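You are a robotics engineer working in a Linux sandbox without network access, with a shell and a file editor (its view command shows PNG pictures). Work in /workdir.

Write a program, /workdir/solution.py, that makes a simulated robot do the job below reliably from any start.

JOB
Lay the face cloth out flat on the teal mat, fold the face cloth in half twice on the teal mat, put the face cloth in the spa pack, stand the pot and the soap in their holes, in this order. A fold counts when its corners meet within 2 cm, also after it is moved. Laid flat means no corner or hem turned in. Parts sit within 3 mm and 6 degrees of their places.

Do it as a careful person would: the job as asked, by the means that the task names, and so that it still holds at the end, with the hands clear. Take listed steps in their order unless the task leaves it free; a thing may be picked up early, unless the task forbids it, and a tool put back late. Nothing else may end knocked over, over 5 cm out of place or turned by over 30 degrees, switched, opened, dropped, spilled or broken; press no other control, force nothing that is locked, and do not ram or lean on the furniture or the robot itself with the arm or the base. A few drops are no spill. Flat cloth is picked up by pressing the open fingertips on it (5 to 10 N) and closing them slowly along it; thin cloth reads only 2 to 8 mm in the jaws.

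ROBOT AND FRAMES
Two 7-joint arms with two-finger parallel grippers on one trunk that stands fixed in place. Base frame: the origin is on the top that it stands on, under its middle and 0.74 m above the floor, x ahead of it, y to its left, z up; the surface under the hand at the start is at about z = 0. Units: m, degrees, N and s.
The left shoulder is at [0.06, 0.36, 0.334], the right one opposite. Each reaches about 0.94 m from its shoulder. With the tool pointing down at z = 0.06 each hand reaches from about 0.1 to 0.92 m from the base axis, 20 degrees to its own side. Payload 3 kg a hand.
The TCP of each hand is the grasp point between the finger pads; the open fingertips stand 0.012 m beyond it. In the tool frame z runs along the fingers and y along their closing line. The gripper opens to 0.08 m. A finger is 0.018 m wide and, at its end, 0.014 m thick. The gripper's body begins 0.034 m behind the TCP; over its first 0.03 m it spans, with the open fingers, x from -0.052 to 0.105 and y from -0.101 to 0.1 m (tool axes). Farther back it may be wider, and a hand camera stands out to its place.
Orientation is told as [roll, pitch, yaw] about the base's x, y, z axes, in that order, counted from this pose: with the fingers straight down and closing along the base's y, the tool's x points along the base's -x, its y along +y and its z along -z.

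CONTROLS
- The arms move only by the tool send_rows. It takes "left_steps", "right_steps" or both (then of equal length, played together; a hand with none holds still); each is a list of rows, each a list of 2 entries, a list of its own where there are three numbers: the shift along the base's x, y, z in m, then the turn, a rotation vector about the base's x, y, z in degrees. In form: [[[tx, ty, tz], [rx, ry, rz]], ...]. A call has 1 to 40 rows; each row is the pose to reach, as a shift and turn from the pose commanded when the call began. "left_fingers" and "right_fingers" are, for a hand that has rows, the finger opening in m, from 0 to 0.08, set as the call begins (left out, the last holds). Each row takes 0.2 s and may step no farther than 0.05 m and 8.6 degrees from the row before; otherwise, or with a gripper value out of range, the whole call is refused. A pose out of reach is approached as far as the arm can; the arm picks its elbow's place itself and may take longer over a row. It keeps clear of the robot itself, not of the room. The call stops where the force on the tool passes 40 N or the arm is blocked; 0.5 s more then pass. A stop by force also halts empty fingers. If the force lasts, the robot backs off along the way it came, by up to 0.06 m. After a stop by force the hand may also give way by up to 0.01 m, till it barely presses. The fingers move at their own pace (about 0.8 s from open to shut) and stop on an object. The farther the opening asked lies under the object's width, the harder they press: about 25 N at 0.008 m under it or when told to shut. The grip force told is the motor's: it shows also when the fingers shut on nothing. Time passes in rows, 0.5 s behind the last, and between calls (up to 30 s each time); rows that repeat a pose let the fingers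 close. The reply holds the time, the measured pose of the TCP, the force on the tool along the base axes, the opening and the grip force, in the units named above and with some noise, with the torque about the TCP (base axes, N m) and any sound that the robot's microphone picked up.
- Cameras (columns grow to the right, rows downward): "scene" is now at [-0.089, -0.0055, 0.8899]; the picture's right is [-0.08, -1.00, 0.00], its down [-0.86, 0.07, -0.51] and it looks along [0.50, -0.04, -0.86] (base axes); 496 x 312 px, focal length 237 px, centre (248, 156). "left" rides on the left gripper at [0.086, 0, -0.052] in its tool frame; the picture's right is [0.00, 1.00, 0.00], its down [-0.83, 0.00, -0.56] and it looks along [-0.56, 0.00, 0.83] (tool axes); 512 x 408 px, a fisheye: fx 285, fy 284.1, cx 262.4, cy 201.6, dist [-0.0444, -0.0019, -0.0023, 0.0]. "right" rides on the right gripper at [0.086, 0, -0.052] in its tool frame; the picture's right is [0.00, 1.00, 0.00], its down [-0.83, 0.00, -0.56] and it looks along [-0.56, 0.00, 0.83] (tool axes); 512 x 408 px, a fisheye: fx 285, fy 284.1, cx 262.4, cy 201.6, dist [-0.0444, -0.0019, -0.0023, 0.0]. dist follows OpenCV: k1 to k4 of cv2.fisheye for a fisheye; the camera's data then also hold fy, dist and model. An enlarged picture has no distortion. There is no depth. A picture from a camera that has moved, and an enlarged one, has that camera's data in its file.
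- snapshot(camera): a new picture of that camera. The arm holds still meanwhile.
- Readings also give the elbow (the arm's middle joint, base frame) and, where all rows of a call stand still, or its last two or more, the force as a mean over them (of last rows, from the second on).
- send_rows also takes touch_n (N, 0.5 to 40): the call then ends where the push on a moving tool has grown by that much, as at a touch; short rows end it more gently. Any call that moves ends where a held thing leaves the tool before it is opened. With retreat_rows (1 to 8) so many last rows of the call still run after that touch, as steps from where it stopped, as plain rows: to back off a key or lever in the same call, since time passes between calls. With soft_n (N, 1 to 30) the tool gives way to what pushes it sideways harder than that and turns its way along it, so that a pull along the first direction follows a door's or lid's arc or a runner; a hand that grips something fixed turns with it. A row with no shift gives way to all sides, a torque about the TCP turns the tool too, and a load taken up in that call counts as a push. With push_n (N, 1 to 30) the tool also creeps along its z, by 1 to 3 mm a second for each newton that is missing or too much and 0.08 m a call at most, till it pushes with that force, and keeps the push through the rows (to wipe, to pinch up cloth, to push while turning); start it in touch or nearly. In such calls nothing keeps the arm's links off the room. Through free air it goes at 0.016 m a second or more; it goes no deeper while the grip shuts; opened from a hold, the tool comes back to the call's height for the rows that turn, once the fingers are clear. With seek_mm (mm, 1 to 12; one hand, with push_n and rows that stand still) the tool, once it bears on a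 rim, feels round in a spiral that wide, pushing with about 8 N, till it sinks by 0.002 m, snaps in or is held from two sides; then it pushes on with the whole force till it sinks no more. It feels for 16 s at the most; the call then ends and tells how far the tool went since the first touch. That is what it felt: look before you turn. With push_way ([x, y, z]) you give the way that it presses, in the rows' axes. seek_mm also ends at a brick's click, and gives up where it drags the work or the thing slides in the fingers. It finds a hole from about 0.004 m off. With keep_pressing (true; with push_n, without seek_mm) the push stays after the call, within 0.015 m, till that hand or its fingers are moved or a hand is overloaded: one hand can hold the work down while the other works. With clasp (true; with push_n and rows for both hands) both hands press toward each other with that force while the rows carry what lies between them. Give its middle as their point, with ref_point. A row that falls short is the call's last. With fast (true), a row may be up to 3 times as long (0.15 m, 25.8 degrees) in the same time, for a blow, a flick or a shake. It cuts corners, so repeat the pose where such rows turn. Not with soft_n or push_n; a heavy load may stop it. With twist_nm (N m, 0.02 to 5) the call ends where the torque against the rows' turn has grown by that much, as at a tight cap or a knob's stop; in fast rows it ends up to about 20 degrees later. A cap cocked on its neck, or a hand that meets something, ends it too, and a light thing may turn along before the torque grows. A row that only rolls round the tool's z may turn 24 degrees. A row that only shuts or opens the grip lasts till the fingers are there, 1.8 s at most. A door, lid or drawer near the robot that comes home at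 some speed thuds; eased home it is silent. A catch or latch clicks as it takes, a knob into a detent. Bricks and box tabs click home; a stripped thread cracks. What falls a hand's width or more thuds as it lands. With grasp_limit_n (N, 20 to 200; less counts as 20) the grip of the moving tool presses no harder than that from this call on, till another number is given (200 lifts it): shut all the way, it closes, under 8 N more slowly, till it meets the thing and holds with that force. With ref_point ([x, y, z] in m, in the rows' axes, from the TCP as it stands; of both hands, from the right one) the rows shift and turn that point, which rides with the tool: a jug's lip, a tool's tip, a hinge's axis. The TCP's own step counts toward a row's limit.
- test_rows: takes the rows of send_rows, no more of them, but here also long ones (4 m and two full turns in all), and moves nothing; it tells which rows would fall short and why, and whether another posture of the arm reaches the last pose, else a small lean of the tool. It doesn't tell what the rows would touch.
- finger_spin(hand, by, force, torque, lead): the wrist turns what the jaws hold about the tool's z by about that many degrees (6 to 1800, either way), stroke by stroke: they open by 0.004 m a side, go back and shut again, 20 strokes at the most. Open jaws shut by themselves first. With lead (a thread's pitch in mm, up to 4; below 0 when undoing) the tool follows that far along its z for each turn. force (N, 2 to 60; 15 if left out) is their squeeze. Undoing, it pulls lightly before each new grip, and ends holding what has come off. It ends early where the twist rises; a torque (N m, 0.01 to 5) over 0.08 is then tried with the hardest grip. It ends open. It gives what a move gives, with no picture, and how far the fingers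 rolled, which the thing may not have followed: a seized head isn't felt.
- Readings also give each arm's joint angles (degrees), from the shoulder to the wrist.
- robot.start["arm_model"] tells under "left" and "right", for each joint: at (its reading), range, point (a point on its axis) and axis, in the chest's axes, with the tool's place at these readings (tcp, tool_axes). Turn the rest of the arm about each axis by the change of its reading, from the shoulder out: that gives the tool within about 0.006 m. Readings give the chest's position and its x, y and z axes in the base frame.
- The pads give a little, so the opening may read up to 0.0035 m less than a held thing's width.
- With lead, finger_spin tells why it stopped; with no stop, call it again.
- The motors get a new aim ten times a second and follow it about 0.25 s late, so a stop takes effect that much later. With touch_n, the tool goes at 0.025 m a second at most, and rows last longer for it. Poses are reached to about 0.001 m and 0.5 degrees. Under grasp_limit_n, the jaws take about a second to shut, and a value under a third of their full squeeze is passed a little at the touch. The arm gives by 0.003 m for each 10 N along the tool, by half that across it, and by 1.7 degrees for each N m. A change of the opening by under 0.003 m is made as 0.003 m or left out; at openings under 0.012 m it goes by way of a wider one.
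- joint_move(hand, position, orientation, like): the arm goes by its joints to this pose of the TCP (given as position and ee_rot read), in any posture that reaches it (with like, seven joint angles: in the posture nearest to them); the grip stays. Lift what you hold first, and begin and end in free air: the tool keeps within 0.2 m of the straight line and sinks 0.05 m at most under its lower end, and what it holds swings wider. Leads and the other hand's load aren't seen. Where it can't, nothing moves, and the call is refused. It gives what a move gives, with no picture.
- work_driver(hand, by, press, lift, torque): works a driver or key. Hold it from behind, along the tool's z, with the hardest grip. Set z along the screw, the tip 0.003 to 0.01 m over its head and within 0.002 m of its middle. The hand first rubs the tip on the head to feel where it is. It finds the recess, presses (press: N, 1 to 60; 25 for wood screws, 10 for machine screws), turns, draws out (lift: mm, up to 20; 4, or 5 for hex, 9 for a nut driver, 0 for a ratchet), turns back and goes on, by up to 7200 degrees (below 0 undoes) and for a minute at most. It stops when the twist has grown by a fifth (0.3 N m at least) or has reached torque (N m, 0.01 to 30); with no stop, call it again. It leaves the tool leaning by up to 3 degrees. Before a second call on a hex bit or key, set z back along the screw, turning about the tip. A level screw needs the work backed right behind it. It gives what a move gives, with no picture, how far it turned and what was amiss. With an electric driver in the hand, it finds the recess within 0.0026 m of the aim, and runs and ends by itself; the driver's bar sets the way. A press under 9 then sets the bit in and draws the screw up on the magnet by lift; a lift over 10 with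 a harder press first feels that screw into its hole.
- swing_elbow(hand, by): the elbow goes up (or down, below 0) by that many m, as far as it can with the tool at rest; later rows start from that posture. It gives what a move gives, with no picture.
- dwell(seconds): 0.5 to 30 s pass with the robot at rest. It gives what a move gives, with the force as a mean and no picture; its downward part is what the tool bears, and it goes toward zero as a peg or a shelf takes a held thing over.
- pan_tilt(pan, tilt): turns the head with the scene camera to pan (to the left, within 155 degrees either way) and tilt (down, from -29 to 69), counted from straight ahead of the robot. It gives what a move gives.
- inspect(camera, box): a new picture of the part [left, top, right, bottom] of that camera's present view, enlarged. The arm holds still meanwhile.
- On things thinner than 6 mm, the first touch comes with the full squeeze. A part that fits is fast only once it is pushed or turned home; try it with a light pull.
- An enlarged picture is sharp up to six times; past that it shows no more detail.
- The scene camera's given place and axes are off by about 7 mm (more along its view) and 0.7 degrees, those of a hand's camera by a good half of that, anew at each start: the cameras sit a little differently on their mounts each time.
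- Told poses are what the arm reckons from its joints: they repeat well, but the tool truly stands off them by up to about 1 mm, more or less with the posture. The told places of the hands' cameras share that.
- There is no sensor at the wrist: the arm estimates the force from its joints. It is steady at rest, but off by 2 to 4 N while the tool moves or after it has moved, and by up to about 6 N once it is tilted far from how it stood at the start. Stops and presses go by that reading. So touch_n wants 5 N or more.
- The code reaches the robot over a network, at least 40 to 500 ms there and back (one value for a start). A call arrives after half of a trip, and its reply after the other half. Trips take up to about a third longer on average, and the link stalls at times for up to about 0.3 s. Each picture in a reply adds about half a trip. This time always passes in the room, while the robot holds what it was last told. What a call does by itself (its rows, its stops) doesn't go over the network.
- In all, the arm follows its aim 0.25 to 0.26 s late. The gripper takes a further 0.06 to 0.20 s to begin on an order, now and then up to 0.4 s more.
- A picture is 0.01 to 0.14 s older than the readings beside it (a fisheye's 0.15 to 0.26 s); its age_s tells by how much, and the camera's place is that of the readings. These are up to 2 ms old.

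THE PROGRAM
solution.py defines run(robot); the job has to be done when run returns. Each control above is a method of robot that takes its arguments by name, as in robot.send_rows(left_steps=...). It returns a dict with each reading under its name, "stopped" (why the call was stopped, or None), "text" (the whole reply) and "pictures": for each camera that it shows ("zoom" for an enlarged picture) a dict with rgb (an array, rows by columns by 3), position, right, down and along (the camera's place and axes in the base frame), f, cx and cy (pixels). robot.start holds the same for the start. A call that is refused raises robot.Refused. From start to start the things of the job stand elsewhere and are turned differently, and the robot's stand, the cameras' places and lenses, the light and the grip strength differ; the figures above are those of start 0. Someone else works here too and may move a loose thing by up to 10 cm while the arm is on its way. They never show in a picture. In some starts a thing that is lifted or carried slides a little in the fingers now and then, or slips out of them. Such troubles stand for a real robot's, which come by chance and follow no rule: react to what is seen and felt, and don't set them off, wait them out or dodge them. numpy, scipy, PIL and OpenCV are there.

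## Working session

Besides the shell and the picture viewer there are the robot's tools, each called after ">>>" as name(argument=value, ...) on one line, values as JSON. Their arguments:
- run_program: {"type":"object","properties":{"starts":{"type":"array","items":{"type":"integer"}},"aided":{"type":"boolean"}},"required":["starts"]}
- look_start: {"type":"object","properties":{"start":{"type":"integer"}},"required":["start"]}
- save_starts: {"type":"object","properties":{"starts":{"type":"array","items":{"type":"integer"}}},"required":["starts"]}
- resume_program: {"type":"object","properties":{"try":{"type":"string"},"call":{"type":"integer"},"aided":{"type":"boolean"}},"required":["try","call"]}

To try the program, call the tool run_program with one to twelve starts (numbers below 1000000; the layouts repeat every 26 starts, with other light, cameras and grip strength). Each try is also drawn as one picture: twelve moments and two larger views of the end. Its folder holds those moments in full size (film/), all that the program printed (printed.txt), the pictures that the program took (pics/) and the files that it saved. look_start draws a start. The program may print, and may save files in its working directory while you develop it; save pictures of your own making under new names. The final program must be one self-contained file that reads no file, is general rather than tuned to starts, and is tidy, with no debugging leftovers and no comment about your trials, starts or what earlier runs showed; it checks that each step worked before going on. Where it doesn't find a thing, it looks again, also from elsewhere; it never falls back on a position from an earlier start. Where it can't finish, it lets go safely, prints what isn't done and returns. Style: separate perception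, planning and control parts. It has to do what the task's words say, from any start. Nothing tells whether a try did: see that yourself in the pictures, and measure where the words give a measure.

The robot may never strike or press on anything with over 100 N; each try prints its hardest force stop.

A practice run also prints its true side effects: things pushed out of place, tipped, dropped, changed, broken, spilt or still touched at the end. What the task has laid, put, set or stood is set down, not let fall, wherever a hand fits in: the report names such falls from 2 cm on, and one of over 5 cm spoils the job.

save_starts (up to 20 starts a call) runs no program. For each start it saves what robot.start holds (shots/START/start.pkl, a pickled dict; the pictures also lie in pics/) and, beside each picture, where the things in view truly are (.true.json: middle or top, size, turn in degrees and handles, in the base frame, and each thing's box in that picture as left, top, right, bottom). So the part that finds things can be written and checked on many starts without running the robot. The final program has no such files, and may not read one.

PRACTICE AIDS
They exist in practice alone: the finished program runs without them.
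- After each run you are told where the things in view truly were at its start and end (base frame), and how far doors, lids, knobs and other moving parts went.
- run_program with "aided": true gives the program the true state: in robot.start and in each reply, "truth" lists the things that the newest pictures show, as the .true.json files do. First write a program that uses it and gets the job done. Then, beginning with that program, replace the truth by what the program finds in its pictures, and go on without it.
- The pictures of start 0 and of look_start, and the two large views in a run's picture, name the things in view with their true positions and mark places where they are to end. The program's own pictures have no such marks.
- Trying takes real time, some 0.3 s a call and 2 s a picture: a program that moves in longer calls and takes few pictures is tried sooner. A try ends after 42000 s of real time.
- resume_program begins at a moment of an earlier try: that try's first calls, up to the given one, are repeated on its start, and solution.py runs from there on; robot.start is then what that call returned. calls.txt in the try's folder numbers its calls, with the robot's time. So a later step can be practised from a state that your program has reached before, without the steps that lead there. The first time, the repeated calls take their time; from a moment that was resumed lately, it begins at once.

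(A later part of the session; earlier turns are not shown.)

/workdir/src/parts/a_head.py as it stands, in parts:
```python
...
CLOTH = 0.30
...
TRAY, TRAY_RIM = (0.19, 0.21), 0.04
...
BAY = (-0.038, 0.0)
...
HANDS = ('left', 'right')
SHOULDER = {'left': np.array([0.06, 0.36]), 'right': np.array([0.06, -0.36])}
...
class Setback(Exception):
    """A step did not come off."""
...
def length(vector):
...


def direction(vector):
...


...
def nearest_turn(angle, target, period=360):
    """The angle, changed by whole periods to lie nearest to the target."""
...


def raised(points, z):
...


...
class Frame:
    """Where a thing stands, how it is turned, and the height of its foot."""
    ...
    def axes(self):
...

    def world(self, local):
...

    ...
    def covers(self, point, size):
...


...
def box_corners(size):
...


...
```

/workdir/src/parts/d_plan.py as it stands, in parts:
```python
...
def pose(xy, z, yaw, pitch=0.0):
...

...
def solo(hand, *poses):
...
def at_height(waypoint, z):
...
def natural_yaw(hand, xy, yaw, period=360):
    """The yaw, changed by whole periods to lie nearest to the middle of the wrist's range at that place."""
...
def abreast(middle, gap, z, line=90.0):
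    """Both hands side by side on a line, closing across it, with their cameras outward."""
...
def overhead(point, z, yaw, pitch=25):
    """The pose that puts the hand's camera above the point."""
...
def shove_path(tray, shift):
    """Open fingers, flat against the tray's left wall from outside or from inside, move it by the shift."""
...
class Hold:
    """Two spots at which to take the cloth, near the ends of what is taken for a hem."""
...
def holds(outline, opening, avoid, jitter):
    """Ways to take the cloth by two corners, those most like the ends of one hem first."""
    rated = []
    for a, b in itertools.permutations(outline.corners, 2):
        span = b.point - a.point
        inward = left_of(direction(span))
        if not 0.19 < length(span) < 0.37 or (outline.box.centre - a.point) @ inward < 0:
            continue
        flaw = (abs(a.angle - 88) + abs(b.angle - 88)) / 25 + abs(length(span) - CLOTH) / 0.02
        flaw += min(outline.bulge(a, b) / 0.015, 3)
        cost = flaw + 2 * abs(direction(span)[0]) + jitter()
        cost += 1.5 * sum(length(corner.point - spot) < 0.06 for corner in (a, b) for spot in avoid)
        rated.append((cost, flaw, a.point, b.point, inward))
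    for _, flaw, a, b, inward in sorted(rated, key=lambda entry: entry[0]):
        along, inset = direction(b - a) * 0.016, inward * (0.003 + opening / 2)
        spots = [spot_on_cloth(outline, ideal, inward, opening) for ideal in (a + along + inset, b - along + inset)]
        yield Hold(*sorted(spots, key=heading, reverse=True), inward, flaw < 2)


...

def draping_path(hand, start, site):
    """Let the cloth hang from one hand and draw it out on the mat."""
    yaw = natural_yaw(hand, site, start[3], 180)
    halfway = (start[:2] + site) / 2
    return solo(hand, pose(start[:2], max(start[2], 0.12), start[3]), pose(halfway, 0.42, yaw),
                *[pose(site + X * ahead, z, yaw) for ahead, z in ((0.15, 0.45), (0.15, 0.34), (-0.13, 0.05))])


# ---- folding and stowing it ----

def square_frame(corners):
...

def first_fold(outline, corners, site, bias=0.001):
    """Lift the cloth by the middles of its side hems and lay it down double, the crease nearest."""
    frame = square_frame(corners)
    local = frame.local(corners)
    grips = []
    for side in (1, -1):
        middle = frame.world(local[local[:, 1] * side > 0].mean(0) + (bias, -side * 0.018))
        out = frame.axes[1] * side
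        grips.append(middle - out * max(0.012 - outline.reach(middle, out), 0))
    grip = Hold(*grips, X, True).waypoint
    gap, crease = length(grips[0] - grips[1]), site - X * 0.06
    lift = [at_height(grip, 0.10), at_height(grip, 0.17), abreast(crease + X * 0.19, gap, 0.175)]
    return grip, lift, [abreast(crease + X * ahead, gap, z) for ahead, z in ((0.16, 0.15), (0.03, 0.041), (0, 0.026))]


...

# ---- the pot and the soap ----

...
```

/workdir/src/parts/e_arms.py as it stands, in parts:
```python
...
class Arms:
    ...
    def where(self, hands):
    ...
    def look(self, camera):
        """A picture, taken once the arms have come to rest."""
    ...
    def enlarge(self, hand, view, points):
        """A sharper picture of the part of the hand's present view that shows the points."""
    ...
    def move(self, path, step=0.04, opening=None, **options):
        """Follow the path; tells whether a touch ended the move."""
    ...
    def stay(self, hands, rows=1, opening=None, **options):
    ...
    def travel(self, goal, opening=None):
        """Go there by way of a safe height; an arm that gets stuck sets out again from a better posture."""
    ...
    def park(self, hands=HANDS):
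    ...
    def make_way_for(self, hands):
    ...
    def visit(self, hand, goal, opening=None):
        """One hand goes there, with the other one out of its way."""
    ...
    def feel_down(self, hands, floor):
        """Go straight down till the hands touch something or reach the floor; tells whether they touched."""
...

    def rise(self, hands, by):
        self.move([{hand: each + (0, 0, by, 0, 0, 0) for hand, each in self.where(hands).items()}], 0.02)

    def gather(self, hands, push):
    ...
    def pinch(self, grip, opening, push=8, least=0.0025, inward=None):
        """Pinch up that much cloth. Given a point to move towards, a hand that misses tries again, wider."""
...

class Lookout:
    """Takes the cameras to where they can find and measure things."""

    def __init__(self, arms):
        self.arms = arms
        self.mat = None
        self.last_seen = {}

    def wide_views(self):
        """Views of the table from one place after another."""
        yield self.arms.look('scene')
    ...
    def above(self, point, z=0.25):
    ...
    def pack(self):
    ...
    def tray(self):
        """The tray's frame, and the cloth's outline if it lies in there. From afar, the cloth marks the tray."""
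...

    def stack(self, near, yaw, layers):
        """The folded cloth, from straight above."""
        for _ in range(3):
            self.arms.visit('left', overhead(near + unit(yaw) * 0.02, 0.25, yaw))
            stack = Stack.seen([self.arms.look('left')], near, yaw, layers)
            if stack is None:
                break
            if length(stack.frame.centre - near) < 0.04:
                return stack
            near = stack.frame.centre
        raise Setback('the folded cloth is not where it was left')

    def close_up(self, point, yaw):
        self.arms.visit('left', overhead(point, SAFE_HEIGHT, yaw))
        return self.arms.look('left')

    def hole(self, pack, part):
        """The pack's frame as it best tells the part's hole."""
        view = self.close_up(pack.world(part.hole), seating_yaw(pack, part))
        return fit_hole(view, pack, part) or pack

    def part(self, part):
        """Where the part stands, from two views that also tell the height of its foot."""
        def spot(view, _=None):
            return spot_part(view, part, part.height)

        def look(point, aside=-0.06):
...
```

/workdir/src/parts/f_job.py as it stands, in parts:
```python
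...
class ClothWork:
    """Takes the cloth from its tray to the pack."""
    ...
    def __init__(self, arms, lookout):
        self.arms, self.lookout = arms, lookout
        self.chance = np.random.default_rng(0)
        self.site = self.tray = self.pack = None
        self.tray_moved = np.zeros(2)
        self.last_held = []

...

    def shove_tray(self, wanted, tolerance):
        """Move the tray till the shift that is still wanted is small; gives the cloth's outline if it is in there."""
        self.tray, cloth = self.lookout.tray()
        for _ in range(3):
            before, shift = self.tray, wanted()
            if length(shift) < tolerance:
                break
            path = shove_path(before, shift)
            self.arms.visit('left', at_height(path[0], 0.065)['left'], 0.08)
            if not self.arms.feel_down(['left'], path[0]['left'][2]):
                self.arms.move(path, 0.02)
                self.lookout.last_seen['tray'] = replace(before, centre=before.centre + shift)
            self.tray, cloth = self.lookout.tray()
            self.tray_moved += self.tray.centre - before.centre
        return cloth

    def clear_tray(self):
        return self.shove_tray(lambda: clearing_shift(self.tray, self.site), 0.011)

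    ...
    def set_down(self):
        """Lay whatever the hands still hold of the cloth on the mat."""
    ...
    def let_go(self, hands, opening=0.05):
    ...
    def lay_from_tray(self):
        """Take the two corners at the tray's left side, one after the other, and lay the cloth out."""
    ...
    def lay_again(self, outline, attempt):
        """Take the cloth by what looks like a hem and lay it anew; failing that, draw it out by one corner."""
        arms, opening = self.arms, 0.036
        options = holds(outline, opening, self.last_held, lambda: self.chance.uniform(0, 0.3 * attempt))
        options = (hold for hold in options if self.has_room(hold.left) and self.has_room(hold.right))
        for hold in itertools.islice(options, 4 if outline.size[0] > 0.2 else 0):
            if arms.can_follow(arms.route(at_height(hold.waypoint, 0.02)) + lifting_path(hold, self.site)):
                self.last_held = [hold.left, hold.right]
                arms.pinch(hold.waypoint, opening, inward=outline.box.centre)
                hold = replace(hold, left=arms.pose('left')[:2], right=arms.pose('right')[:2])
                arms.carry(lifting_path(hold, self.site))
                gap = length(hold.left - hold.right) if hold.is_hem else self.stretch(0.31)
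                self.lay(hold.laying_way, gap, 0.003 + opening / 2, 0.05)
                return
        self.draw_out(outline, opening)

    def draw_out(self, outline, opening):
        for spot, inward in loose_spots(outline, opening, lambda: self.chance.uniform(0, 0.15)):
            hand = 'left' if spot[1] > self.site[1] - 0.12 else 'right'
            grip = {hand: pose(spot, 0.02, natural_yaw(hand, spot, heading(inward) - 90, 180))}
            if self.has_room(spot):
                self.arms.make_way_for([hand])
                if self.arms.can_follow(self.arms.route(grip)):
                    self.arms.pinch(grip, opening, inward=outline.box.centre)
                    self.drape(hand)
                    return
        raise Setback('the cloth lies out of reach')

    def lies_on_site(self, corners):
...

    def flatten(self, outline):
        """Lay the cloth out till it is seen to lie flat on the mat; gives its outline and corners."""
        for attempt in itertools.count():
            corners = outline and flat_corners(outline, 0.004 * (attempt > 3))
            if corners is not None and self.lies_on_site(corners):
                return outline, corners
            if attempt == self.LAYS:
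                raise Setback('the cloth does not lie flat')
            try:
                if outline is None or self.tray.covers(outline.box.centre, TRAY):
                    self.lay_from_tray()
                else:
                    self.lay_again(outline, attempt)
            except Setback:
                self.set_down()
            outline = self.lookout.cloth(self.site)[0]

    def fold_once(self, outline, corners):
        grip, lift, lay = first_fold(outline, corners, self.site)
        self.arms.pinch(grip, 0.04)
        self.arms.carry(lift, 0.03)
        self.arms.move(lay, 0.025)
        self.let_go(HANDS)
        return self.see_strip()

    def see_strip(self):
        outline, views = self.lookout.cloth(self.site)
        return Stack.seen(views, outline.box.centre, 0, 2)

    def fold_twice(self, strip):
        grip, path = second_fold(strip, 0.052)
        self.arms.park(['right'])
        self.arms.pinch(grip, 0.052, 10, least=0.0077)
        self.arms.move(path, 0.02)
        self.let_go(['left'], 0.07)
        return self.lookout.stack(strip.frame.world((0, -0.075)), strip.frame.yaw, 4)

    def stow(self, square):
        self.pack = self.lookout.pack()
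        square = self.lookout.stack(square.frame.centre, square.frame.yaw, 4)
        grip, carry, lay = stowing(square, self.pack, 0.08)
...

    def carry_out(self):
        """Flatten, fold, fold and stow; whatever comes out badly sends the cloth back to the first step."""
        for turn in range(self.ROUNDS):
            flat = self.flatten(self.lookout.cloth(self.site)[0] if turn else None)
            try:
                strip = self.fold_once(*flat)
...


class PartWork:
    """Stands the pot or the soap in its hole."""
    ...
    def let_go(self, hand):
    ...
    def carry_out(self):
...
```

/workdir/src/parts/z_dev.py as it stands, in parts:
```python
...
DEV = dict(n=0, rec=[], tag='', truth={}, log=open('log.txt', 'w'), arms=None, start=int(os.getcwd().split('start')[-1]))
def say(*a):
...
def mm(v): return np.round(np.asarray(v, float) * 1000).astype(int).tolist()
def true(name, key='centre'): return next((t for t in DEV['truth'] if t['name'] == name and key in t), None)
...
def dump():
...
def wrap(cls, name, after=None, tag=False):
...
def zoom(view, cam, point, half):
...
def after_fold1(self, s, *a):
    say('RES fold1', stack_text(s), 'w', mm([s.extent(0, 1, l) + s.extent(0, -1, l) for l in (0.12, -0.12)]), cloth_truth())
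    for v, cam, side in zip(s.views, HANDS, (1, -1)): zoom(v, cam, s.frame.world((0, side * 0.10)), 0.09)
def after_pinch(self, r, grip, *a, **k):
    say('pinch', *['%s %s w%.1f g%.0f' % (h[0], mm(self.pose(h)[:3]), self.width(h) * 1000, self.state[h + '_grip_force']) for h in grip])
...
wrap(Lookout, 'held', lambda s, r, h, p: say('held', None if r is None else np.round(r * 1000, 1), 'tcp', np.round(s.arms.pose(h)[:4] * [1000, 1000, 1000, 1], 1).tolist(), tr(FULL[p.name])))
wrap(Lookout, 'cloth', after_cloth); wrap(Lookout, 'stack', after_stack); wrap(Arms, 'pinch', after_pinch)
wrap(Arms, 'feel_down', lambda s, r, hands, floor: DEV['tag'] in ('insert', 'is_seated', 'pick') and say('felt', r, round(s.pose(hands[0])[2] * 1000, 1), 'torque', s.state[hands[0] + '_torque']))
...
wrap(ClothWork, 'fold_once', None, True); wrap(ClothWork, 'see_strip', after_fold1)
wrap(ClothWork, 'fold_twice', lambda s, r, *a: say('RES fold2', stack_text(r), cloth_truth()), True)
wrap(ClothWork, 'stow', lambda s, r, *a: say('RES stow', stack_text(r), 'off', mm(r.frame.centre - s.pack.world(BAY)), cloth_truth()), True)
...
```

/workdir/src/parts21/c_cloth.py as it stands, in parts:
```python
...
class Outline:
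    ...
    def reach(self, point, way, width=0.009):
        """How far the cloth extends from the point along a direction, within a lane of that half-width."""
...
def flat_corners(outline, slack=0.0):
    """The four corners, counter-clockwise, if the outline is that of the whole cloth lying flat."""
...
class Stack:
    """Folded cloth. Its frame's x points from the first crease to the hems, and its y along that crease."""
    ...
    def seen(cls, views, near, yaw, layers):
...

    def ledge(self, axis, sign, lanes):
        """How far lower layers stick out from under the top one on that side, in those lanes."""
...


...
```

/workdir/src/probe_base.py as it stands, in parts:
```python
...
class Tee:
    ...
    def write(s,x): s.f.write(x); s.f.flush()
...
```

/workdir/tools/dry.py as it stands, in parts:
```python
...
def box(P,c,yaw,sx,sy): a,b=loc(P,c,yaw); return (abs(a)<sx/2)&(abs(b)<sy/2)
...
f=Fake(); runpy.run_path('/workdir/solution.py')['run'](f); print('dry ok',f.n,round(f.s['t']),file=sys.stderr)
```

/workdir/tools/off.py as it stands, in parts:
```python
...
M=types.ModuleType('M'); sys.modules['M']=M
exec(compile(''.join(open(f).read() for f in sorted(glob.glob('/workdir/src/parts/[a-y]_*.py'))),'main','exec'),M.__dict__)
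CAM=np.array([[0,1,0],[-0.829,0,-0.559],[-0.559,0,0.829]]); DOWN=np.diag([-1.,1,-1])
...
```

```bash
cd /workdir; cp -r src/parts src/parts26; python3 - <<'E'
import re
def sub(f,a,b):
    p='/workdir/src/parts/'+f; s=open(p).read(); assert s.count(a)==1,(f,a,s.count(a)); open(p,'w').write(s.replace(a,b))
def between(f,a,b,new):
    p='/workdir/src/parts/'+f; s=open(p).read(); i=s.index(a); j=s.index(b,i); open(p,'w').write(s[:i]+new+s[j:])
sub('c_cloth.py','''    def ledge(self, axis''','''    def tip(self, side):
        """How far any layer reaches along the frame's axes, at the hems' corner on that side."""
        local = self.frame.local(self.outline.points) * (1, side)
        return local[local.sum(1) > local.sum(1).max() - 0.025].max(0) * (1, side)

    def ledge(self, axis''')
between('d_plan.py','def draping_path','# ---- folding and stowing','''def within_reach(hand, xy, z):
    """The point, drawn towards the shoulder as far as a hand that points down at that height needs."""
    away = xy - SHOULDER[hand]
    return SHOULDER[hand] + direction(away) * min(length(away), 0.075 + np.sqrt(0.70 ** 2 - (z - 0.127) ** 2))


def draping_path(hand, start, site):
    """Let the cloth hang from one hand and draw it out on the mat."""
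    yaw = natural_yaw(hand, site, start[3], 180)
    stations = (((start[:2] + site) / 2, 0.42), (site + X * 0.15, 0.45), (site + X * 0.15, 0.34), (site - X * 0.13, 0.05))
    return solo(hand, pose(within_reach(hand, start[:2], 0.26), max(start[2], 0.26), start[3]),
                *[pose(within_reach(hand, xy, z), z, yaw) for xy, z in stations])


''')
between('d_plan.py','def first_fold','# ---- the pot and the soap','''def skew(corners):
    """How far the near hem of the flat cloth lies to the left of the far one."""
    left, right = (corners[np.argsort(-side * corners[:, 1])[:2]] for side in (1, -1))
    along = direction(left.sum(0) - right.sum(0))
    return np.mean([np.sign(b[0] - a[0]) * (a - b) @ along for a, b in (left, right)])


def first_fold(outline, corners, site, biases):
    """Lift the cloth by the middles of its side hems and lay it down double, the crease nearest."""
    frame = square_frame(corners)
    local = frame.local(corners)
    grips = []
    for side, bias in zip((1, -1), biases):
        middle = frame.world(local[local[:, 1] * side > 0].mean(0) + (bias, -side * 0.018))
        out = frame.axes[1] * side
        grips.append(middle - out * max(0.012 - outline.reach(middle, out), 0))
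    grip = Hold(*grips, X, True).waypoint
    gap, crease = length(grips[0] - grips[1]), site - X * 0.06
    lift = [at_height(grip, 0.10), at_height(grip, 0.17), abreast(crease + X * 0.19, gap, 0.175)]
    return grip, lift, [abreast(crease + X * ahead, gap, z) for ahead, z in ((0.16, 0.15), (0.03, 0.041), (0, 0.026))]


def second_fold(strip, side, opening, back=0.06, over=0.004, short=0.023, drift=0.006):
    """Take both layers at that end of the strip and turn them over onto its other end."""
    inset = over + opening / 2
    start = strip.frame.world(strip.tip(side) - (back, side * inset))
    end = strip.frame.world(strip.tip(-side) + (drift - back, side * (inset + opening / 2 + short)))
    arc = ((0, 0), (0.03, 0.04), (0.25, 0.09), (0.5, 0.11), (0.75, 0.095), (0.95, 0.06), (1, 0.045))
    grip, *path = solo('left', *[pose(start + (end - start) * share, z, strip.frame.yaw) for share, z in arc])
    return grip, path


def stowing(square, pack):
    """Take all layers at the middle and carry them over the pack's wall, square to the bay."""
    start, yaw = square.frame.centre, square.frame.yaw
    bay = Frame(pack.world(BAY), nearest_turn(pack.yaw, yaw, 90))
    grip, *carry = solo('left', pose(start, 0, yaw), pose(start, 0.15, yaw),
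                        pose(bay.centre, 0.15, bay.yaw), pose(bay.centre, 0.10, bay.yaw))
    return grip, carry, bay


''')
sub('d_plan.py',"        yield Hold(*sorted(spots, key=heading, reverse=True), inward, flaw < 2)","        if length(spots[0] - spots[1]) > 0.185:\n            yield Hold(*sorted(spots, key=heading, reverse=True), inward, flaw < 2)")
sub('e_arms.py','''    def rise(self, hands, by):
        self.move([{hand: each + (0, 0, by, 0, 0, 0) for hand, each in self.where(hands).items()}], 0.02)
''','''    def shift(self, hands, by, step=0.02, opening=None):
        self.move([{hand: each + (*by, 0, 0, 0) for hand, each in self.where(hands).items()}], step, opening)

    def rise(self, hands, by):
        self.shift(hands, (0, 0, by))
''')
sub('e_arms.py','''

class Lookout:''','''
    def unpinch(self, hands, opening, push=7):
        """Press the held cloth down and spread it again with the opening fingers."""
        self.stay(hands, 2, push_n=push)
        self.stay(hands, 2, opening, push_n=push)
        self.rise(hands, 0.03)


class Lookout:''')
between('e_arms.py','    def stack(self','    def close_up','''    def stack(self, near, yaw, layers):
        """The folded cloth, from straight above."""
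        for _ in range(3):
            self.arms.visit('left', overhead(near + X * 0.01, 0.19, -170, 20))
            stack = Stack.seen([self.arms.look('left')], near, yaw, layers)
            if stack is None:
                break
            if length(stack.frame.centre - near) < 0.04:
                return stack
            near = stack.frame.centre
        raise Setback('the folded cloth is not where it was left')

    def corners(self, stack, hands):
        """Sharp views of the stack's corners at the given hands' sides: from above, then from outside."""
        frame, views = stack.frame, {hand: [] for hand in hands}
        self.arms.make_way_for(hands)
        for lean in (0, 0.055):
            self.arms.travel({hand: overhead(frame.world(stack.tip(side) + np.array([1, side]) * (lean - 0.005)),
                                             0.15, -170 if hand == 'left' else 170, 20) for hand, side in hands.items()})
            for hand, side in hands.items():
                patch = frame.world(stack.tip(side) - np.array([1, side]) * 0.02 + box_corners((0.08, 0.08)))
                views[hand].append(self.arms.enlarge(hand, self.arms.look(hand), raised(patch, stack.top / 2)))
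        return views

''')
between('f_job.py','    def shove_tray','    def clear_tray','''    def see_tray(self):
        """Find the tray and note how far the last push took it; gives the cloth's outline if it is in there."""
        before = self.tray
        self.tray, cloth = self.lookout.tray()
        if self.tray_pushed:
            self.tray_moved += self.tray.centre - before.centre
        self.tray_pushed = False
        return cloth

    def shove_tray(self, wanted, tolerance):
        """Move the tray till the shift that is still wanted is small; gives the cloth's outline if it is in there."""
        cloth = self.see_tray()
        for _ in range(3):
            shift = wanted()
            if length(shift) < tolerance:
                break
            path = shove_path(self.tray, shift)
            self.arms.visit('left', at_height(path[0], 0.065)['left'], 0.08)
            if not self.arms.feel_down(['left'], path[0]['left'][2]):
                self.tray_pushed = True
                self.lookout.last_seen['tray'] = replace(self.tray, centre=self.tray.centre + shift)
                with suppress(Setback):
                    self.arms.move(path, 0.02)
            cloth = self.see_tray()
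        return cloth

''')
sub('f_job.py',"        self.tray_moved = np.zeros(2)\n","        self.tray_moved, self.tray_pushed = np.zeros(2), False\n")
between('f_job.py','    def flatten','    def carry_out(self):\n        """Flatten','''    def flatten(self, outline):
        """Lay the cloth out till it is seen to lie flat on the mat; gives its outline and corners."""
        areas = []
        for attempt in itertools.count():
            corners = outline and flat_corners(outline, 0.004 * (attempt > 3))
            if corners is not None and self.lies_on_site(corners):
                return outline, corners
            if attempt == self.LAYS:
                raise Setback('the cloth does not lie flat')
            areas.append(outline.area / CLOTH ** 2 if outline else 0)
            try:
                if outline is None or self.tray.covers(outline.box.centre, TRAY):
                    self.lay_from_tray()
                elif len(areas) > 2 and areas[-1] < min(areas[-3] + 0.04, 0.6):
                    areas.clear()
                    self.draw_out(outline)
                else:
                    self.lay_again(outline, attempt)
            except Setback:
                self.set_down()
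            outline = self.lookout.cloth(self.site)[0]

    def fold_once(self, outline, corners, biases, sweep):
        grip, lift, lay = first_fold(outline, corners, self.site, biases)
        self.arms.pinch(grip, 0.04)
        self.arms.carry(lift, 0.03)
        self.arms.move(lay, 0.025)
        self.let_go(HANDS)
        if sweep:
            self.arms.shift(HANDS, (-0.05, 0, sweep - 0.026))
        return self.see_strip()

    def see_strip(self):
        outline, views = self.lookout.cloth(self.site)
        return Stack.seen(views, outline.box.centre, 0, 2)

    def fold_twice(self, strip, side, sweep, **kw):
        grip, path = second_fold(strip, side, 0.052, **kw)
        self.arms.park(['right'])
        self.arms.pinch(grip, 0.052, 10, least=0.0075)
        self.arms.move(path, 0.02)
        self.let_go(['left'], 0.03 if sweep else 0.07)
        if sweep:
            self.arms.shift(['left'], (*strip.frame.axes[1] * -side * sweep, 0), 0.015, 0.06)
        return self.lookout.stack(strip.frame.world((0, -side * 0.075)), strip.frame.yaw, 4)

    def stow(self, square):
        self.pack = self.lookout.pack()
        square = self.lookout.stack(square.frame.centre, square.frame.yaw, 4)
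        grip, carry, bay = stowing(square, self.pack)
        self.arms.pinch(grip, 0.08, 12, least=0.0135)
        pressed = self.arms.pose('left')[2]
        self.arms.carry(carry, 0.03)
        self.arms.move([at_height(carry[-1], pressed + 0.007)], 0.012)
        self.arms.unpinch(['left'], 0.08)
        self.pack = self.lookout.pack()
        return self.lookout.stack(self.pack.world(BAY), bay.yaw, 5)

''')
sub('f_job.py',"        self.draw_out(outline, opening)\n","        self.draw_out(outline)\n")
sub('f_job.py',"def draw_out(self, outline, opening):","def draw_out(self, outline, opening=0.036):")
# dev wrapper: no extra zooms on the strip
sub('z_dev.py',"    for v, cam, side in zip(s.views, HANDS, (1, -1)): zoom(v, cam, s.frame.world((0, side * 0.10)), 0.09)\n","")
sub('z_dev.py',"lambda s, r, *a: say('RES fold2'","lambda s, r, *a, **k: say('RES fold2'")
sub('z_dev.py',"wrap(Lookout, 'cloth', after_cloth);","""def after_corners(self, r, stack, hands):
    DEV.setdefault('notes', []).append(dict(n=DEV['n'], kind='corners', centre=stack.frame.centre, yaw=stack.frame.yaw, top=stack.top, hands=dict(hands), tips={h: stack.frame.world(stack.tip(s)) for h, s in hands.items()}, order=DEV.get('order'), layers=DEV.get('layers'))); dump()
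wrap(Lookout, 'corners', after_corners)
wrap(Lookout, 'cloth', after_cloth);""")
E
cat > src/x27.py <<'E'


# ---- experiment 27 ----
ClothWork.LAYS = 10
def own():
    t = true('face cloth')
    if not t: raise Setback('no truth')
    return np.array(t['own_corners'])
def log_square(tag, sq, side):
    q = own()[DEV['layers']]; d = (q[:, :2] - q[1, :2]) @ sq.frame.axes.T; S = max(length(a - b) for a in d for b in d)
    say('LAY %-6s top %2d x %s u %s z %s S %d' % (tag, true('face cloth')['top_z'] * 1000, mm(d[:, 0]), mm(-d[:, 1] * side), mm(q[:, 2]), round(S * 1000)))
    return S
def x_carry_out(self):
    n, A, LO = min(DEV['start'] % 26, 11), self.arms, self.lookout; turn = -1
    while A.state['t'] < 470 and turn < 5:
        turn += 1; k = n + turn * 5
        try:
            flat = self.flatten(LO.cloth(self.site)[0] if turn else None)
            c = own(); d = c[:, :2] - c[:, :2].mean(0); f = lambda a, b: int(np.argmax(d @ (a, b)))
            order = DEV['order'] = [f(-1, -1), f(1, -1), f(1, 1), f(-1, 1)]; name = ''.join(map(str, order))
            sign = 1 if name in ('1230', '3012', '3210', '1032') else -1
            biases = ((-0.003, 0.0, 0.003)[k % 3], (0.003, 0.0045)[k // 3 % 2]); sweep = (0.028, 0.0, 0.032)[(k // 2) % 3] if name in ('1230', '3012', '2103', '0321') else (0.028, 0.032)[k % 2]
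            say('VAR fold1', name, 'skew seen', mm(skew(flat[1])), 'true', mm(skew(c[:, :2])), 'bias moving/still', np.array(biases) * 1000, 'sweep', mm(sweep))
            strip = self.fold_once(*flat, biases[::sign], sweep)
            br, tr, tl, bl = own()[order][:, :2]; M = strip.frame.axes; e = {1: M @ (bl - tl), -1: M @ (br - tr)}
            side = 1 if e[1][1] + e[-1][1] >= 0 else -1
            tips = {1: np.max([strip.frame.local(p) for p in (bl, tl)], 0), -1: np.max([strip.frame.local(p) * (1, -1) for p in (br, tr)], 0) * (1, -1)}
            say('STR %s top %2d side %d moving %s still %s tip errors %s %s' % (name, true('face cloth')['top_z'] * 1000, side, mm(e[side] * (1, side)), mm(e[-side] * (1, side)), mm(strip.tip(1) - tips[1]), mm(strip.tip(-1) - tips[-1])))
            if strip.outline.size[0] < 0.28 or max(map(length, e.values())) > 0.05: raise Setback('strip spoilt')
            DEV['layers'] = order[::side]; LO.corners(strip, {'left': 1, 'right': -1})
            sweep = (0, 0.04)[(n + turn) % 2]; say('VAR fold2 sweep', mm(sweep))
            square = self.fold_twice(strip, side, sweep); S = log_square('turned', square, side)
            LO.corners(square, {'left' if side < 0 else 'right': -side})
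            if S < 0.035:
                square = self.stow(square); log_square('stowed', square, side); LO.corners(square, {'left': -side})
        except Setback:
            self.set_down()
ClothWork.carry_out = x_carry_out
PartWork.carry_out = lambda self: None
E
tools/build.sh src/parts/z_dev.py src/x27.py; python3 tools/dry.py 2; cut -c1-170 /tmp/dry_start2/log.txt | grep -v "gather\|carried" | head -70
```

```text
1775 solution.py
   0    0.0 >> survey
  13    8.3 mat [500.2, -60.1] 0.0 z0.0 None
  18   18.5 pack [551.0, 451.1] 279.0 z0.0 
  18   18.5 >> lay_from_tray
  23   23.5 tray [416.9, -276.4] 63.0 z0.0 True 
  31   43.5 tray [399.5, -377.2] 64.5 z0.0 True 
  40   56.5 pinch l [350, -303, 15] w4.0 g20
  49   67.9 pinch r [481, -365, 15] w4.0 g20
  52   75.0 stretched 286
  59   82.4 cloth area 0.756 corners [([614, -205], 88), ([614, 94], 91), ([386, 94], 90), ([386, -205], 88)]  TRUE open 1.00 top 20 sides [300, 300, 300, 300] mid [500, 
  59   82.4 >> lay_again
  64   88.2 pinch l [407, 78, 15] w4.0 g20 r [407, -189, 15] w4.0 g20
  72   99.1 cloth area 0.983 corners [([654, -199], 90), ([643, 99], 92), ([347, 89], 89), ([358, -209], 92)] flat TRUE open 1.00 top 20 sides [300, 300, 300, 300] mid [5
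  72   99.1 RES flat TRUE open 1.00 top 20 sides [300, 300, 300, 300] mid [500, -55]
  72   99.1 VAR fold1 0123 skew seen 0 true 0 bias moving/still [3. 3.] sweep 28
  72   99.1 >> fold_once
  76  104.9 pinch l [499, 76, 15] w4.0 g20 r [508, -186, 15] w4.0 g20
  84  115.0 cloth area 0.495 corners [([589, -207], 89), ([589, 96], 90), ([441, 95], 92), ([442, -207], 89)]  TRUE open 0.50 top 20 c0-c3 [0, -300, 0] c1-c2 [0, -300, 0]
  84  115.0 RES fold1 size [304, 147] area 0.493 ledge x+ 0 y- 0 y+ 0 w [146, 146] TRUE open 0.50 top 20 c0-c3 [0, -300, 0] c1-c2 [0, -300, 0]
  84  115.0 STR 0123 top 20 side 1 moving [-10, 2] still [-10, 2] tip errors [-7, 2] [-7, 0]
  96  119.4 VAR fold2 sweep 0
  96  119.4 >> fold_twice
 101  134.1 pinch l [528, 67, 15] w9.0 g20
 106  144.8 stack 4 size [160, 154] area 0.271 ledge x+ 0 y- 0 y+ 0 TRUE open 0.28 top 20 x [-5, 5, 5, -5] y [5, 5, -15, 5] z [5, 5, 5, 5] SPREAD 22
 107  144.8 RES fold2 size [160, 154] area 0.271 ledge x+ 0 y- 0 y+ 0 TRUE open 0.28 top 20 x [-5, 5, 5, -5] y [5, 5, -15, 5] z [5, 5, 5, 5] SPREAD 22
 107  144.8 LAY turned top 20 x [-10, 0, 0, -10] u [0, 0, 20, 0] z [5, 5, 5, 5] S 22
 116  156.5 >> stow
 120  163.5 pack [551.0, 451.1] 279.1 z0.0 
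 123  168.6 stack 4 size [160, 154] area 0.271 ledge x+ 0 y- 0 y+ 0 TRUE open 0.28 top 20 x [-5, 5, 5, -5] y [5, 5, -15, 5] z [5, 5, 5, 5] SPREAD 22
 128  178.2 pinch l [515, -130, 15] w16.0 g20
 136  192.0 pack [551.0, 451.1] 279.1 z0.0 
 139  197.1 stack 5 size [157, 153] area 0.264 ledge x+ 0 y- 0 y+ 0 TRUE open 0.28 top 20 x [-5, 5, 5, -5] y [5, 5, -15, 5] z [5, 5, 5, 5] SPREAD 22
 140  197.1 RES stow size [157, 153] area 0.264 ledge x+ 0 y- 0 y+ 0 off [0, 0] TRUE open 0.28 top 20 x [-5, 5, 5, -5] y [5, 5, -15, 5] z [5, 5, 5, 5] SPREAD 22
 140  197.1 LAY stowed top 20 x [-10, 0, -3, -10] u [-2, 0, 20, -2] z [5, 5, 5, 5] S 22
 157  209.0 cloth area 0.300 corners [([638, 419], 91), ([612, 584], 90), ([452, 558], 90), ([479, 394], 92)]  TRUE open 0.28 top 20 x [-5, 5, 5, -5] y [5, 5, -15, 5] z [
 157  209.0 >> lay_again
 157  209.0 >> draw_out
 162  217.6 pinch l [612, 439, 15] w9.0 g20
 162  217.6 >> drape
 174  236.4 cloth area 0.300 corners [([638, 419], 91), ([612, 584], 90), ([452, 558], 90), ([479, 394], 92)]  TRUE open 0.28 top 20 x [-5, 5, 5, -5] y [5, 5, -15, 5] z [
 174  236.4 >> lay_again
 174  236.4 >> draw_out
 179  242.8 pinch l [593, 557, 15] w9.0 g20
 179  242.8 >> drape
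 191  262.0 cloth area 0.300 corners [([638, 419], 91), ([612, 584], 90), ([452, 558], 90), ([479, 394], 92)]  TRUE open 0.28 top 20 x [-5, 5, 5, -5] y [5, 5, -15, 5] z [
 191  262.0 >> draw_out
 196  270.6 pinch l [612, 439, 15] w9.0 g20
 196  270.6 >> drape
 208  289.4 cloth area 0.300 corners [([638, 419], 91), ([612, 584], 90), ([452, 558], 90), ([479, 394], 92)]  TRUE open 0.28 top 20 x [-5, 5, 5, -5] y [5, 5, -15, 5] z [
 208  289.4 >> lay_again
 208  289.4 >> draw_out
 213  298.0 pinch l [612, 439, 15] w9.0 g20
 213  298.0 >> drape
 225  316.8 cloth area 0.300 corners [([638, 419], 91), ([612, 584], 90), ([452, 558], 90), ([479, 394], 92)]  TRUE open 0.28 top 20 x [-5, 5, 5, -5] y [5, 5, -15, 5] z [
 225  316.8 >> lay_again
 225  316.8 >> draw_out
 230  325.4 pinch l [612, 439, 15] w9.0 g20
 230  325.4 >> drape
 242  344.2 cloth area 0.300 corners [([638, 419], 91), ([612, 584], 90), ([452, 558], 90), ([479, 394], 92)]  TRUE open 0.28 top 20 x [-5, 5, 5, -5] y [5, 5, -15, 5] z [
 242  344.2 >> draw_out
 247  352.8 pinch l [612, 439, 15] w9.0 g20
 247  352.8 >> drape
 259  371.6 cloth area 0.300 corners [([638, 419], 91), ([612, 584], 90), ([452, 558], 90), ([479, 394], 92)]  TRUE open 0.28 top 20 x [-5, 5, 5, -5] y [5, 5, -15, 5] z [
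 259  371.6 >> lay_again
 259  371.6 >> draw_out
 264  380.2 pinch l [612, 439, 15] w9.0 g20
 264  380.2 >> drape
 276  399.0 cloth area 0.300 corners [([638, 419], 91), ([612, 584], 90), ([452, 558], 90), ([479, 394], 92)]  TRUE open 0.28 top 20 x [-5, 5, 5, -5] y [5, 5, -15, 5] z [
 276  399.0 >> lay_again
 276  399.0 >> draw_outdry ok 294 506
```

>>> run_program(starts=[52,53,54,55,56,57,58,59,60,61,62,64], aided=true)

```text
start 52: the program ran to its end; ended at 542 s after 312 calls; force stops 0; side effects: none; picture: runs/027_start52/film.png
truly, at the start (base frame, m): face cloth middle [0.298, -0.378, 0.018], its own corners [[0.174, -0.421, 0.016], [0.349, -0.494, 0.007], [0.415, -0.358, 0.007], [0.242, -0.256, 0.011]], 40% lying open; teal mat top [0.5, -0.11, 0.0], turned 90.0 degrees; spa pack top [0.576, 0.206, 0.004], turned 85.0 degrees; spa pack middle [0.579, 0.244, 0.018], turned 85.0 degrees; night cream pot middle [0.403, 0.186, 0.016], turned 102.0 degrees; boxed soap middle [0.375, 0.302, 0.014], turned 14.0 degrees
truly, at the end (base frame, m): face cloth middle [0.498, -0.044, 0.014], its own corners [[0.568, 0.036, 0.01], [0.564, 0.038, 0.023], [0.556, -0.035, 0.047], [0.565, 0.025, 0.003]], 27% lying open; teal mat top [0.5, -0.11, 0.0], turned 90.0 degrees; spa pack top [0.576, 0.206, 0.004], turned 85.0 degrees; spa pack middle [0.579, 0.244, 0.018], turned 85.0 degrees; night cream pot middle [0.403, 0.186, 0.016], turned 102.0 degrees; boxed soap middle [0.375, 0.302, 0.014], turned 14.0 degrees; face cloth tray middle [0.303, -0.375, 0.02], turned 68.0 degrees

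start 53: the program ran to its end; ended at 532 s after 293 calls; force stops 0; side effects: none; picture: runs/027_start53/film.png
truly, at the start (base frame, m): face cloth middle [0.292, -0.282, 0.018], its own corners [[0.208, -0.384, 0.016], [0.396, -0.355, 0.007], [0.381, -0.204, 0.007], [0.181, -0.207, 0.011]], 40% lying open; teal mat top [0.5, -0.01, 0.0], turned 90.0 degrees; spa pack top [0.567, 0.307, 0.004], turned 90.0 degrees; spa pack middle [0.567, 0.345, 0.018], turned 90.0 degrees; night cream pot middle [0.375, 0.287, 0.016], turned 88.0 degrees; boxed soap middle [0.387, 0.362, 0.014], turned 117.0 degrees
truly, at the end (base frame, m): face cloth middle [0.559, 0.3, 0.029], its own corners [[0.623, 0.351, 0.037], [0.613, 0.31, 0.007], [0.628, 0.34, 0.007], [0.624, 0.369, 0.018]], 19% lying open; teal mat top [0.5, -0.01, 0.0], turned 90.0 degrees; spa pack top [0.567, 0.307, 0.004], turned 90.0 degrees; spa pack middle [0.567, 0.345, 0.018], turned 90.0 degrees; night cream pot middle [0.375, 0.287, 0.016], turned 88.0 degrees; boxed soap middle [0.387, 0.362, 0.014], turned 117.0 degrees; face cloth tray middle [0.298, -0.304, 0.02], turned 99.0 degrees

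start 54: the program ran to its end; ended at 705 s after 343 calls; force stops 0; side effects: none; picture: runs/027_start54/film.png
truly, at the start (base frame, m): face cloth middle [0.415, -0.277, 0.018], its own corners [[0.288, -0.312, 0.016], [0.457, -0.397, 0.007], [0.533, -0.265, 0.007], [0.367, -0.152, 0.011]], 40% lying open; teal mat top [0.5, -0.06, 0.0], turned 90.0 degrees; spa pack top [0.545, 0.489, 0.004], turned -81.0 degrees; spa pack middle [0.551, 0.451, 0.018], turned -81.0 degrees; night cream pot middle [0.418, 0.243, 0.016], turned 101.0 degrees; boxed soap middle [0.347, 0.32, 0.014], turned -52.0 degrees; face cloth tray middle [0.416, -0.276, 0.02], turned 64.0 degrees
truly, at the end (base frame, m): face cloth middle [0.563, -0.082, 0.007], its own corners [[0.541, -0.045, 0.008], [0.388, 0.007, 0.007], [0.642, 0.076, 0.003], [0.582, -0.199, 0.003]], 64% lying open; teal mat top [0.5, -0.06, 0.0], turned 90.0 degrees; spa pack top [0.545, 0.489, 0.004], turned -81.0 degrees; spa pack middle [0.551, 0.451, 0.018], turned -81.0 degrees; night cream pot middle [0.418, 0.243, 0.016], turned 101.0 degrees; boxed soap middle [0.347, 0.32, 0.014], turned -52.0 degrees; face cloth tray middle [0.422, -0.277, 0.02], turned 63.0 degrees

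start 55: the program ran to its end; ended at 636 s after 327 calls; force stops 0; side effects: none; picture: runs/027_start55/film.png
truly, at the start (base frame, m): face cloth middle [0.413, -0.247, 0.018], its own corners [[0.392, -0.378, 0.016], [0.54, -0.259, 0.007], [0.452, -0.136, 0.007], [0.28, -0.239, 0.011]], 40% lying open; teal mat top [0.5, -0.01, 0.0], turned 90.0 degrees; spa pack top [0.577, 0.306, 0.004], turned 87.0 degrees; spa pack middle [0.579, 0.344, 0.018], turned 87.0 degrees; night cream pot middle [0.401, 0.279, 0.016], turned 80.0 degrees; boxed soap middle [0.369, 0.351, 0.014], turned 114.0 degrees; face cloth tray middle [0.413, -0.246, 0.02], turned 129.0 degrees
truly, at the end (base frame, m): face cloth middle [0.538, -0.03, 0.014], its own corners [[0.487, -0.058, 0.003], [0.334, -0.011, 0.003], [0.549, -0.023, 0.008], [0.671, -0.056, 0.003]], 45% lying open; teal mat top [0.5, -0.01, 0.0], turned 90.0 degrees; spa pack top [0.577, 0.306, 0.004], turned 87.0 degrees; spa pack middle [0.579, 0.344, 0.018], turned 87.0 degrees; night cream pot middle [0.401, 0.279, 0.016], turned 80.0 degrees; boxed soap middle [0.369, 0.351, 0.014], turned 114.0 degrees; face cloth tray middle [0.411, -0.249, 0.02], turned 129.0 degrees

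start 56: the program ran to its end; ended at 517 s after 260 calls; force stops 0; side effects: none; picture: runs/027_start56/film.png
truly, at the start (base frame, m): face cloth middle [0.322, -0.268, 0.018], its own corners [[0.191, -0.284, 0.016], [0.346, -0.393, 0.007], [0.441, -0.274, 0.007], [0.294, -0.137, 0.011]], 40% lying open; teal mat top [0.5, -0.01, 0.0], turned 90.0 degrees; spa pack top [0.575, 0.305, 0.004], turned 89.0 degrees; spa pack middle [0.576, 0.343, 0.018], turned 89.0 degrees; night cream pot middle [0.41, 0.259, 0.016], turned 104.0 degrees; boxed soap middle [0.379, 0.374, 0.014], turned -87.0 degrees; face cloth tray middle [0.324, -0.268, 0.02], turned 55.0 degrees
truly, at the end (base frame, m): face cloth middle [0.502, -0.01, 0.006], its own corners [[0.564, -0.162, 0.003], [0.574, -0.161, 0.006], [0.576, 0.136, 0.005], [0.567, 0.125, 0.003]], 53% lying open; teal mat top [0.5, -0.01, 0.0], turned 90.0 degrees; spa pack top [0.575, 0.305, 0.004], turned 89.0 degrees; spa pack middle [0.576, 0.343, 0.018], turned 89.0 degrees; night cream pot middle [0.41, 0.259, 0.016], turned 104.0 degrees; boxed soap middle [0.379, 0.374, 0.014], turned -87.0 degrees; face cloth tray middle [0.329, -0.269, 0.02], turned 56.0 degrees

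start 57: the program ran to its end; ended at 608 s after 318 calls; force stops 0; side effects: none; picture: runs/027_start57/film.png
truly, at the start (base frame, m): face cloth middle [0.379, -0.3, 0.018], its own corners [[0.293, -0.4, 0.016], [0.481, -0.376, 0.007], [0.471, -0.225, 0.007], [0.27, -0.223, 0.011]], 39% lying open; teal mat top [0.5, -0.01, 0.0], turned 90.0 degrees; spa pack top [0.577, 0.413, 0.004], turned -99.0 degrees; spa pack middle [0.571, 0.375, 0.018], turned -99.0 degrees; night cream pot middle [0.387, 0.277, 0.016], turned 86.0 degrees; boxed soap middle [0.338, 0.359, 0.014], turned -166.0 degrees; face cloth tray middle [0.38, -0.299, 0.02], turned 97.0 degrees
truly, at the end (base frame, m): face cloth middle [0.579, 0.418, 0.029], its own corners [[0.65, 0.367, 0.007], [0.64, 0.394, 0.007], [0.64, 0.363, 0.027], [0.643, 0.36, 0.008]], 18% lying open; teal mat top [0.5, -0.01, 0.0], turned 90.0 degrees; spa pack top [0.577, 0.413, 0.004], turned -99.0 degrees; spa pack middle [0.571, 0.375, 0.018], turned -99.0 degrees; night cream pot middle [0.387, 0.277, 0.016], turned 86.0 degrees; boxed soap middle [0.338, 0.359, 0.014], turned -166.0 degrees; face cloth tray middle [0.38, -0.299, 0.02], turned 97.0 degrees

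start 58: the program ran to its end; ended at 764 s after 405 calls; force stops 0; side effects: none; picture: runs/027_start58/film.png
truly, at the start (base frame, m): face cloth middle [0.281, -0.318, 0.018], its own corners [[0.19, -0.414, 0.016], [0.379, -0.398, 0.007], [0.375, -0.247, 0.007], [0.175, -0.237, 0.011]], 40% lying open; teal mat top [0.5, -0.01, 0.0], turned 90.0 degrees; spa pack top [0.559, 0.308, 0.004], turned 80.0 degrees; spa pack middle [0.565, 0.345, 0.018], turned 80.0 degrees; night cream pot middle [0.371, 0.248, 0.016], turned 94.0 degrees; boxed soap middle [0.33, 0.356, 0.014], turned 54.0 degrees
truly, at the end (base frame, m): face cloth middle [0.558, 0.313, 0.027], its own corners [[0.638, 0.35, 0.007], [0.63, 0.306, 0.007], [0.626, 0.351, 0.02], [0.64, 0.358, 0.015]], 20% lying open; teal mat top [0.5, -0.01, 0.0], turned 90.0 degrees; spa pack top [0.559, 0.308, 0.004], turned 80.0 degrees; spa pack middle [0.565, 0.345, 0.018], turned 80.0 degrees; night cream pot middle [0.371, 0.248, 0.016], turned 94.0 degrees; boxed soap middle [0.33, 0.356, 0.014], turned 54.0 degrees; face cloth tray middle [0.282, -0.313, 0.02], turned 96.0 degrees

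start 59: the program ran to its end; ended at 659 s after 372 calls; force stops 0; side effects: none; picture: runs/027_start59/film.png
truly, at the start (base frame, m): face cloth middle [0.47, -0.232, 0.018], its own corners [[0.422, -0.355, 0.016], [0.591, -0.27, 0.007], [0.53, -0.131, 0.007], [0.341, -0.196, 0.011]], 40% lying open; teal mat top [0.5, -0.01, 0.0], turned 90.0 degrees; spa pack top [0.579, 0.299, 0.004], turned 91.0 degrees; spa pack middle [0.578, 0.337, 0.018], turned 91.0 degrees; night cream pot middle [0.414, 0.274, 0.016], turned 92.0 degrees; boxed soap middle [0.361, 0.355, 0.014], turned 111.0 degrees; face cloth tray middle [0.47, -0.231, 0.02], turned 117.0 degrees
truly, at the end (base frame, m): face cloth middle [0.576, 0.309, 0.027], its own corners [[0.646, 0.261, 0.026], [0.649, 0.244, 0.015], [0.648, 0.273, 0.007], [0.631, 0.296, 0.007]], 20% lying open; teal mat top [0.5, -0.01, 0.0], turned 90.0 degrees; spa pack top [0.579, 0.299, 0.004], turned 91.0 degrees; spa pack middle [0.578, 0.337, 0.018], turned 91.0 degrees; night cream pot middle [0.414, 0.274, 0.016], turned 92.0 degrees; boxed soap middle [0.361, 0.355, 0.014], turned 111.0 degrees; face cloth tray middle [0.467, -0.232, 0.02], turned 117.0 degrees

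start 60: the program ran to its end; ended at 611 s after 357 calls; force stops 0; side effects: none; picture: runs/027_start60/film.png
truly, at the start (base frame, m): face cloth middle [0.409, -0.317, 0.018], its own corners [[0.302, -0.393, 0.016], [0.49, -0.415, 0.007], [0.516, -0.266, 0.007], [0.322, -0.216, 0.011]], 40% lying open; teal mat top [0.5, -0.01, 0.0], turned 90.0 degrees; spa pack top [0.564, 0.307, 0.004], turned 88.0 degrees; spa pack middle [0.565, 0.345, 0.018], turned 88.0 degrees; night cream pot middle [0.408, 0.263, 0.016], turned 96.0 degrees; boxed soap middle [0.386, 0.364, 0.014], turned -144.0 degrees; face cloth tray middle [0.41, -0.316, 0.02], turned 83.0 degrees
truly, at the end (base frame, m): face cloth middle [0.506, 0.06, 0.014], its own corners [[0.581, 0.137, 0.009], [0.58, 0.137, 0.016], [0.564, 0.061, 0.05], [0.569, 0.127, 0.003]], 27% lying open; teal mat top [0.5, -0.01, 0.0], turned 90.0 degrees; spa pack top [0.564, 0.307, 0.004], turned 88.0 degrees; spa pack middle [0.565, 0.345, 0.018], turned 88.0 degrees; night cream pot middle [0.408, 0.263, 0.016], turned 96.0 degrees; boxed soap middle [0.386, 0.364, 0.014], turned -144.0 degrees; face cloth tray middle [0.41, -0.316, 0.02], turned 83.0 degrees

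start 61: the program ran to its end; ended at 532 s after 299 calls; force stops 0; side effects: none; picture: runs/027_start61/film.png
truly, at the start (base frame, m): face cloth middle [0.339, -0.247, 0.018], its own corners [[0.259, -0.352, 0.016], [0.445, -0.317, 0.007], [0.426, -0.167, 0.007], [0.226, -0.177, 0.011]], 40% lying open; teal mat top [0.5, -0.01, 0.0], turned 90.0 degrees; spa pack top [0.577, 0.302, 0.004], turned 93.0 degrees; spa pack middle [0.575, 0.34, 0.018], turned 93.0 degrees; night cream pot middle [0.405, 0.259, 0.016], turned 93.0 degrees; boxed soap middle [0.331, 0.392, 0.014], turned -48.0 degrees; face cloth tray middle [0.34, -0.246, 0.02], turned 101.0 degrees
truly, at the end (base frame, m): face cloth middle [0.574, 0.296, 0.023], its own corners [[0.643, 0.357, 0.024], [0.63, 0.32, 0.007], [0.65, 0.33, 0.007], [0.646, 0.373, 0.007]], 23% lying open; teal mat top [0.5, -0.01, 0.0], turned 90.0 degrees; spa pack top [0.577, 0.302, 0.004], turned 93.0 degrees; spa pack middle [0.575, 0.34, 0.018], turned 93.0 degrees; night cream pot middle [0.405, 0.259, 0.016], turned 93.0 degrees; boxed soap middle [0.331, 0.392, 0.014], turned -48.0 degrees; face cloth tray middle [0.341, -0.242, 0.02], turned 101.0 degrees

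start 62: the program ran to its end; ended at 524 s after 296 calls; force stops 0; side effects: none; picture: runs/027_start62/film.png
truly, at the start (base frame, m): face cloth middle [0.335, -0.284, 0.018], its own corners [[0.204, -0.298, 0.016], [0.357, -0.409, 0.007], [0.454, -0.292, 0.007], [0.309, -0.153, 0.011]], 40% lying open; teal mat top [0.5, -0.01, 0.0], turned 90.0 degrees; spa pack top [0.56, 0.305, 0.004], turned 86.0 degrees; spa pack middle [0.562, 0.343, 0.018], turned 86.0 degrees; night cream pot middle [0.395, 0.258, 0.016], turned 79.0 degrees; boxed soap middle [0.355, 0.358, 0.014], turned -21.0 degrees; face cloth tray middle [0.337, -0.284, 0.02], turned 54.0 degrees
truly, at the end (base frame, m): face cloth middle [0.561, 0.304, 0.026], its own corners [[0.634, 0.247, 0.008], [0.625, 0.274, 0.007], [0.622, 0.248, 0.022], [0.628, 0.242, 0.012]], 21% lying open; teal mat top [0.5, -0.01, 0.0], turned 90.0 degrees; spa pack top [0.56, 0.305, 0.004], turned 86.0 degrees; spa pack middle [0.562, 0.343, 0.018], turned 86.0 degrees; night cream pot middle [0.395, 0.258, 0.016], turned 79.0 degrees; boxed soap middle [0.355, 0.358, 0.014], turned -21.0 degrees; face cloth tray middle [0.342, -0.282, 0.02], turned 55.0 degrees

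start 64: the program ran to its end; ended at 741 s after 398 calls; force stops 0; side effects: none; picture: runs/027_start64/film.png
truly, at the start (base frame, m): face cloth middle [0.36, -0.246, 0.018], its own corners [[0.232, -0.279, 0.016], [0.4, -0.366, 0.007], [0.478, -0.236, 0.007], [0.314, -0.12, 0.011]], 40% lying open; teal mat top [0.5, -0.01, 0.0], turned 90.0 degrees; spa pack top [0.584, 0.3, 0.004], turned 94.0 degrees; spa pack middle [0.582, 0.338, 0.018], turned 94.0 degrees; night cream pot middle [0.381, 0.288, 0.016], turned 117.0 degrees; boxed soap middle [0.33, 0.363, 0.014], turned 68.0 degrees; face cloth tray middle [0.361, -0.245, 0.02], turned 63.0 degrees
truly, at the end (base frame, m): face cloth middle [0.593, -0.014, 0.008], its own corners [[0.516, 0.006, 0.003], [0.668, 0.177, 0.004], [0.425, 0.006, 0.005], [0.662, -0.09, 0.015]], 59% lying open; teal mat top [0.5, -0.01, 0.0], turned 90.0 degrees; spa pack top [0.584, 0.3, 0.004], turned 94.0 degrees; spa pack middle [0.582, 0.338, 0.018], turned 94.0 degrees; night cream pot middle [0.381, 0.288, 0.016], turned 117.0 degrees; boxed soap middle [0.33, 0.363, 0.014], turned 68.0 degrees; face cloth tray middle [0.364, -0.246, 0.02], turned 63.0 degrees
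```

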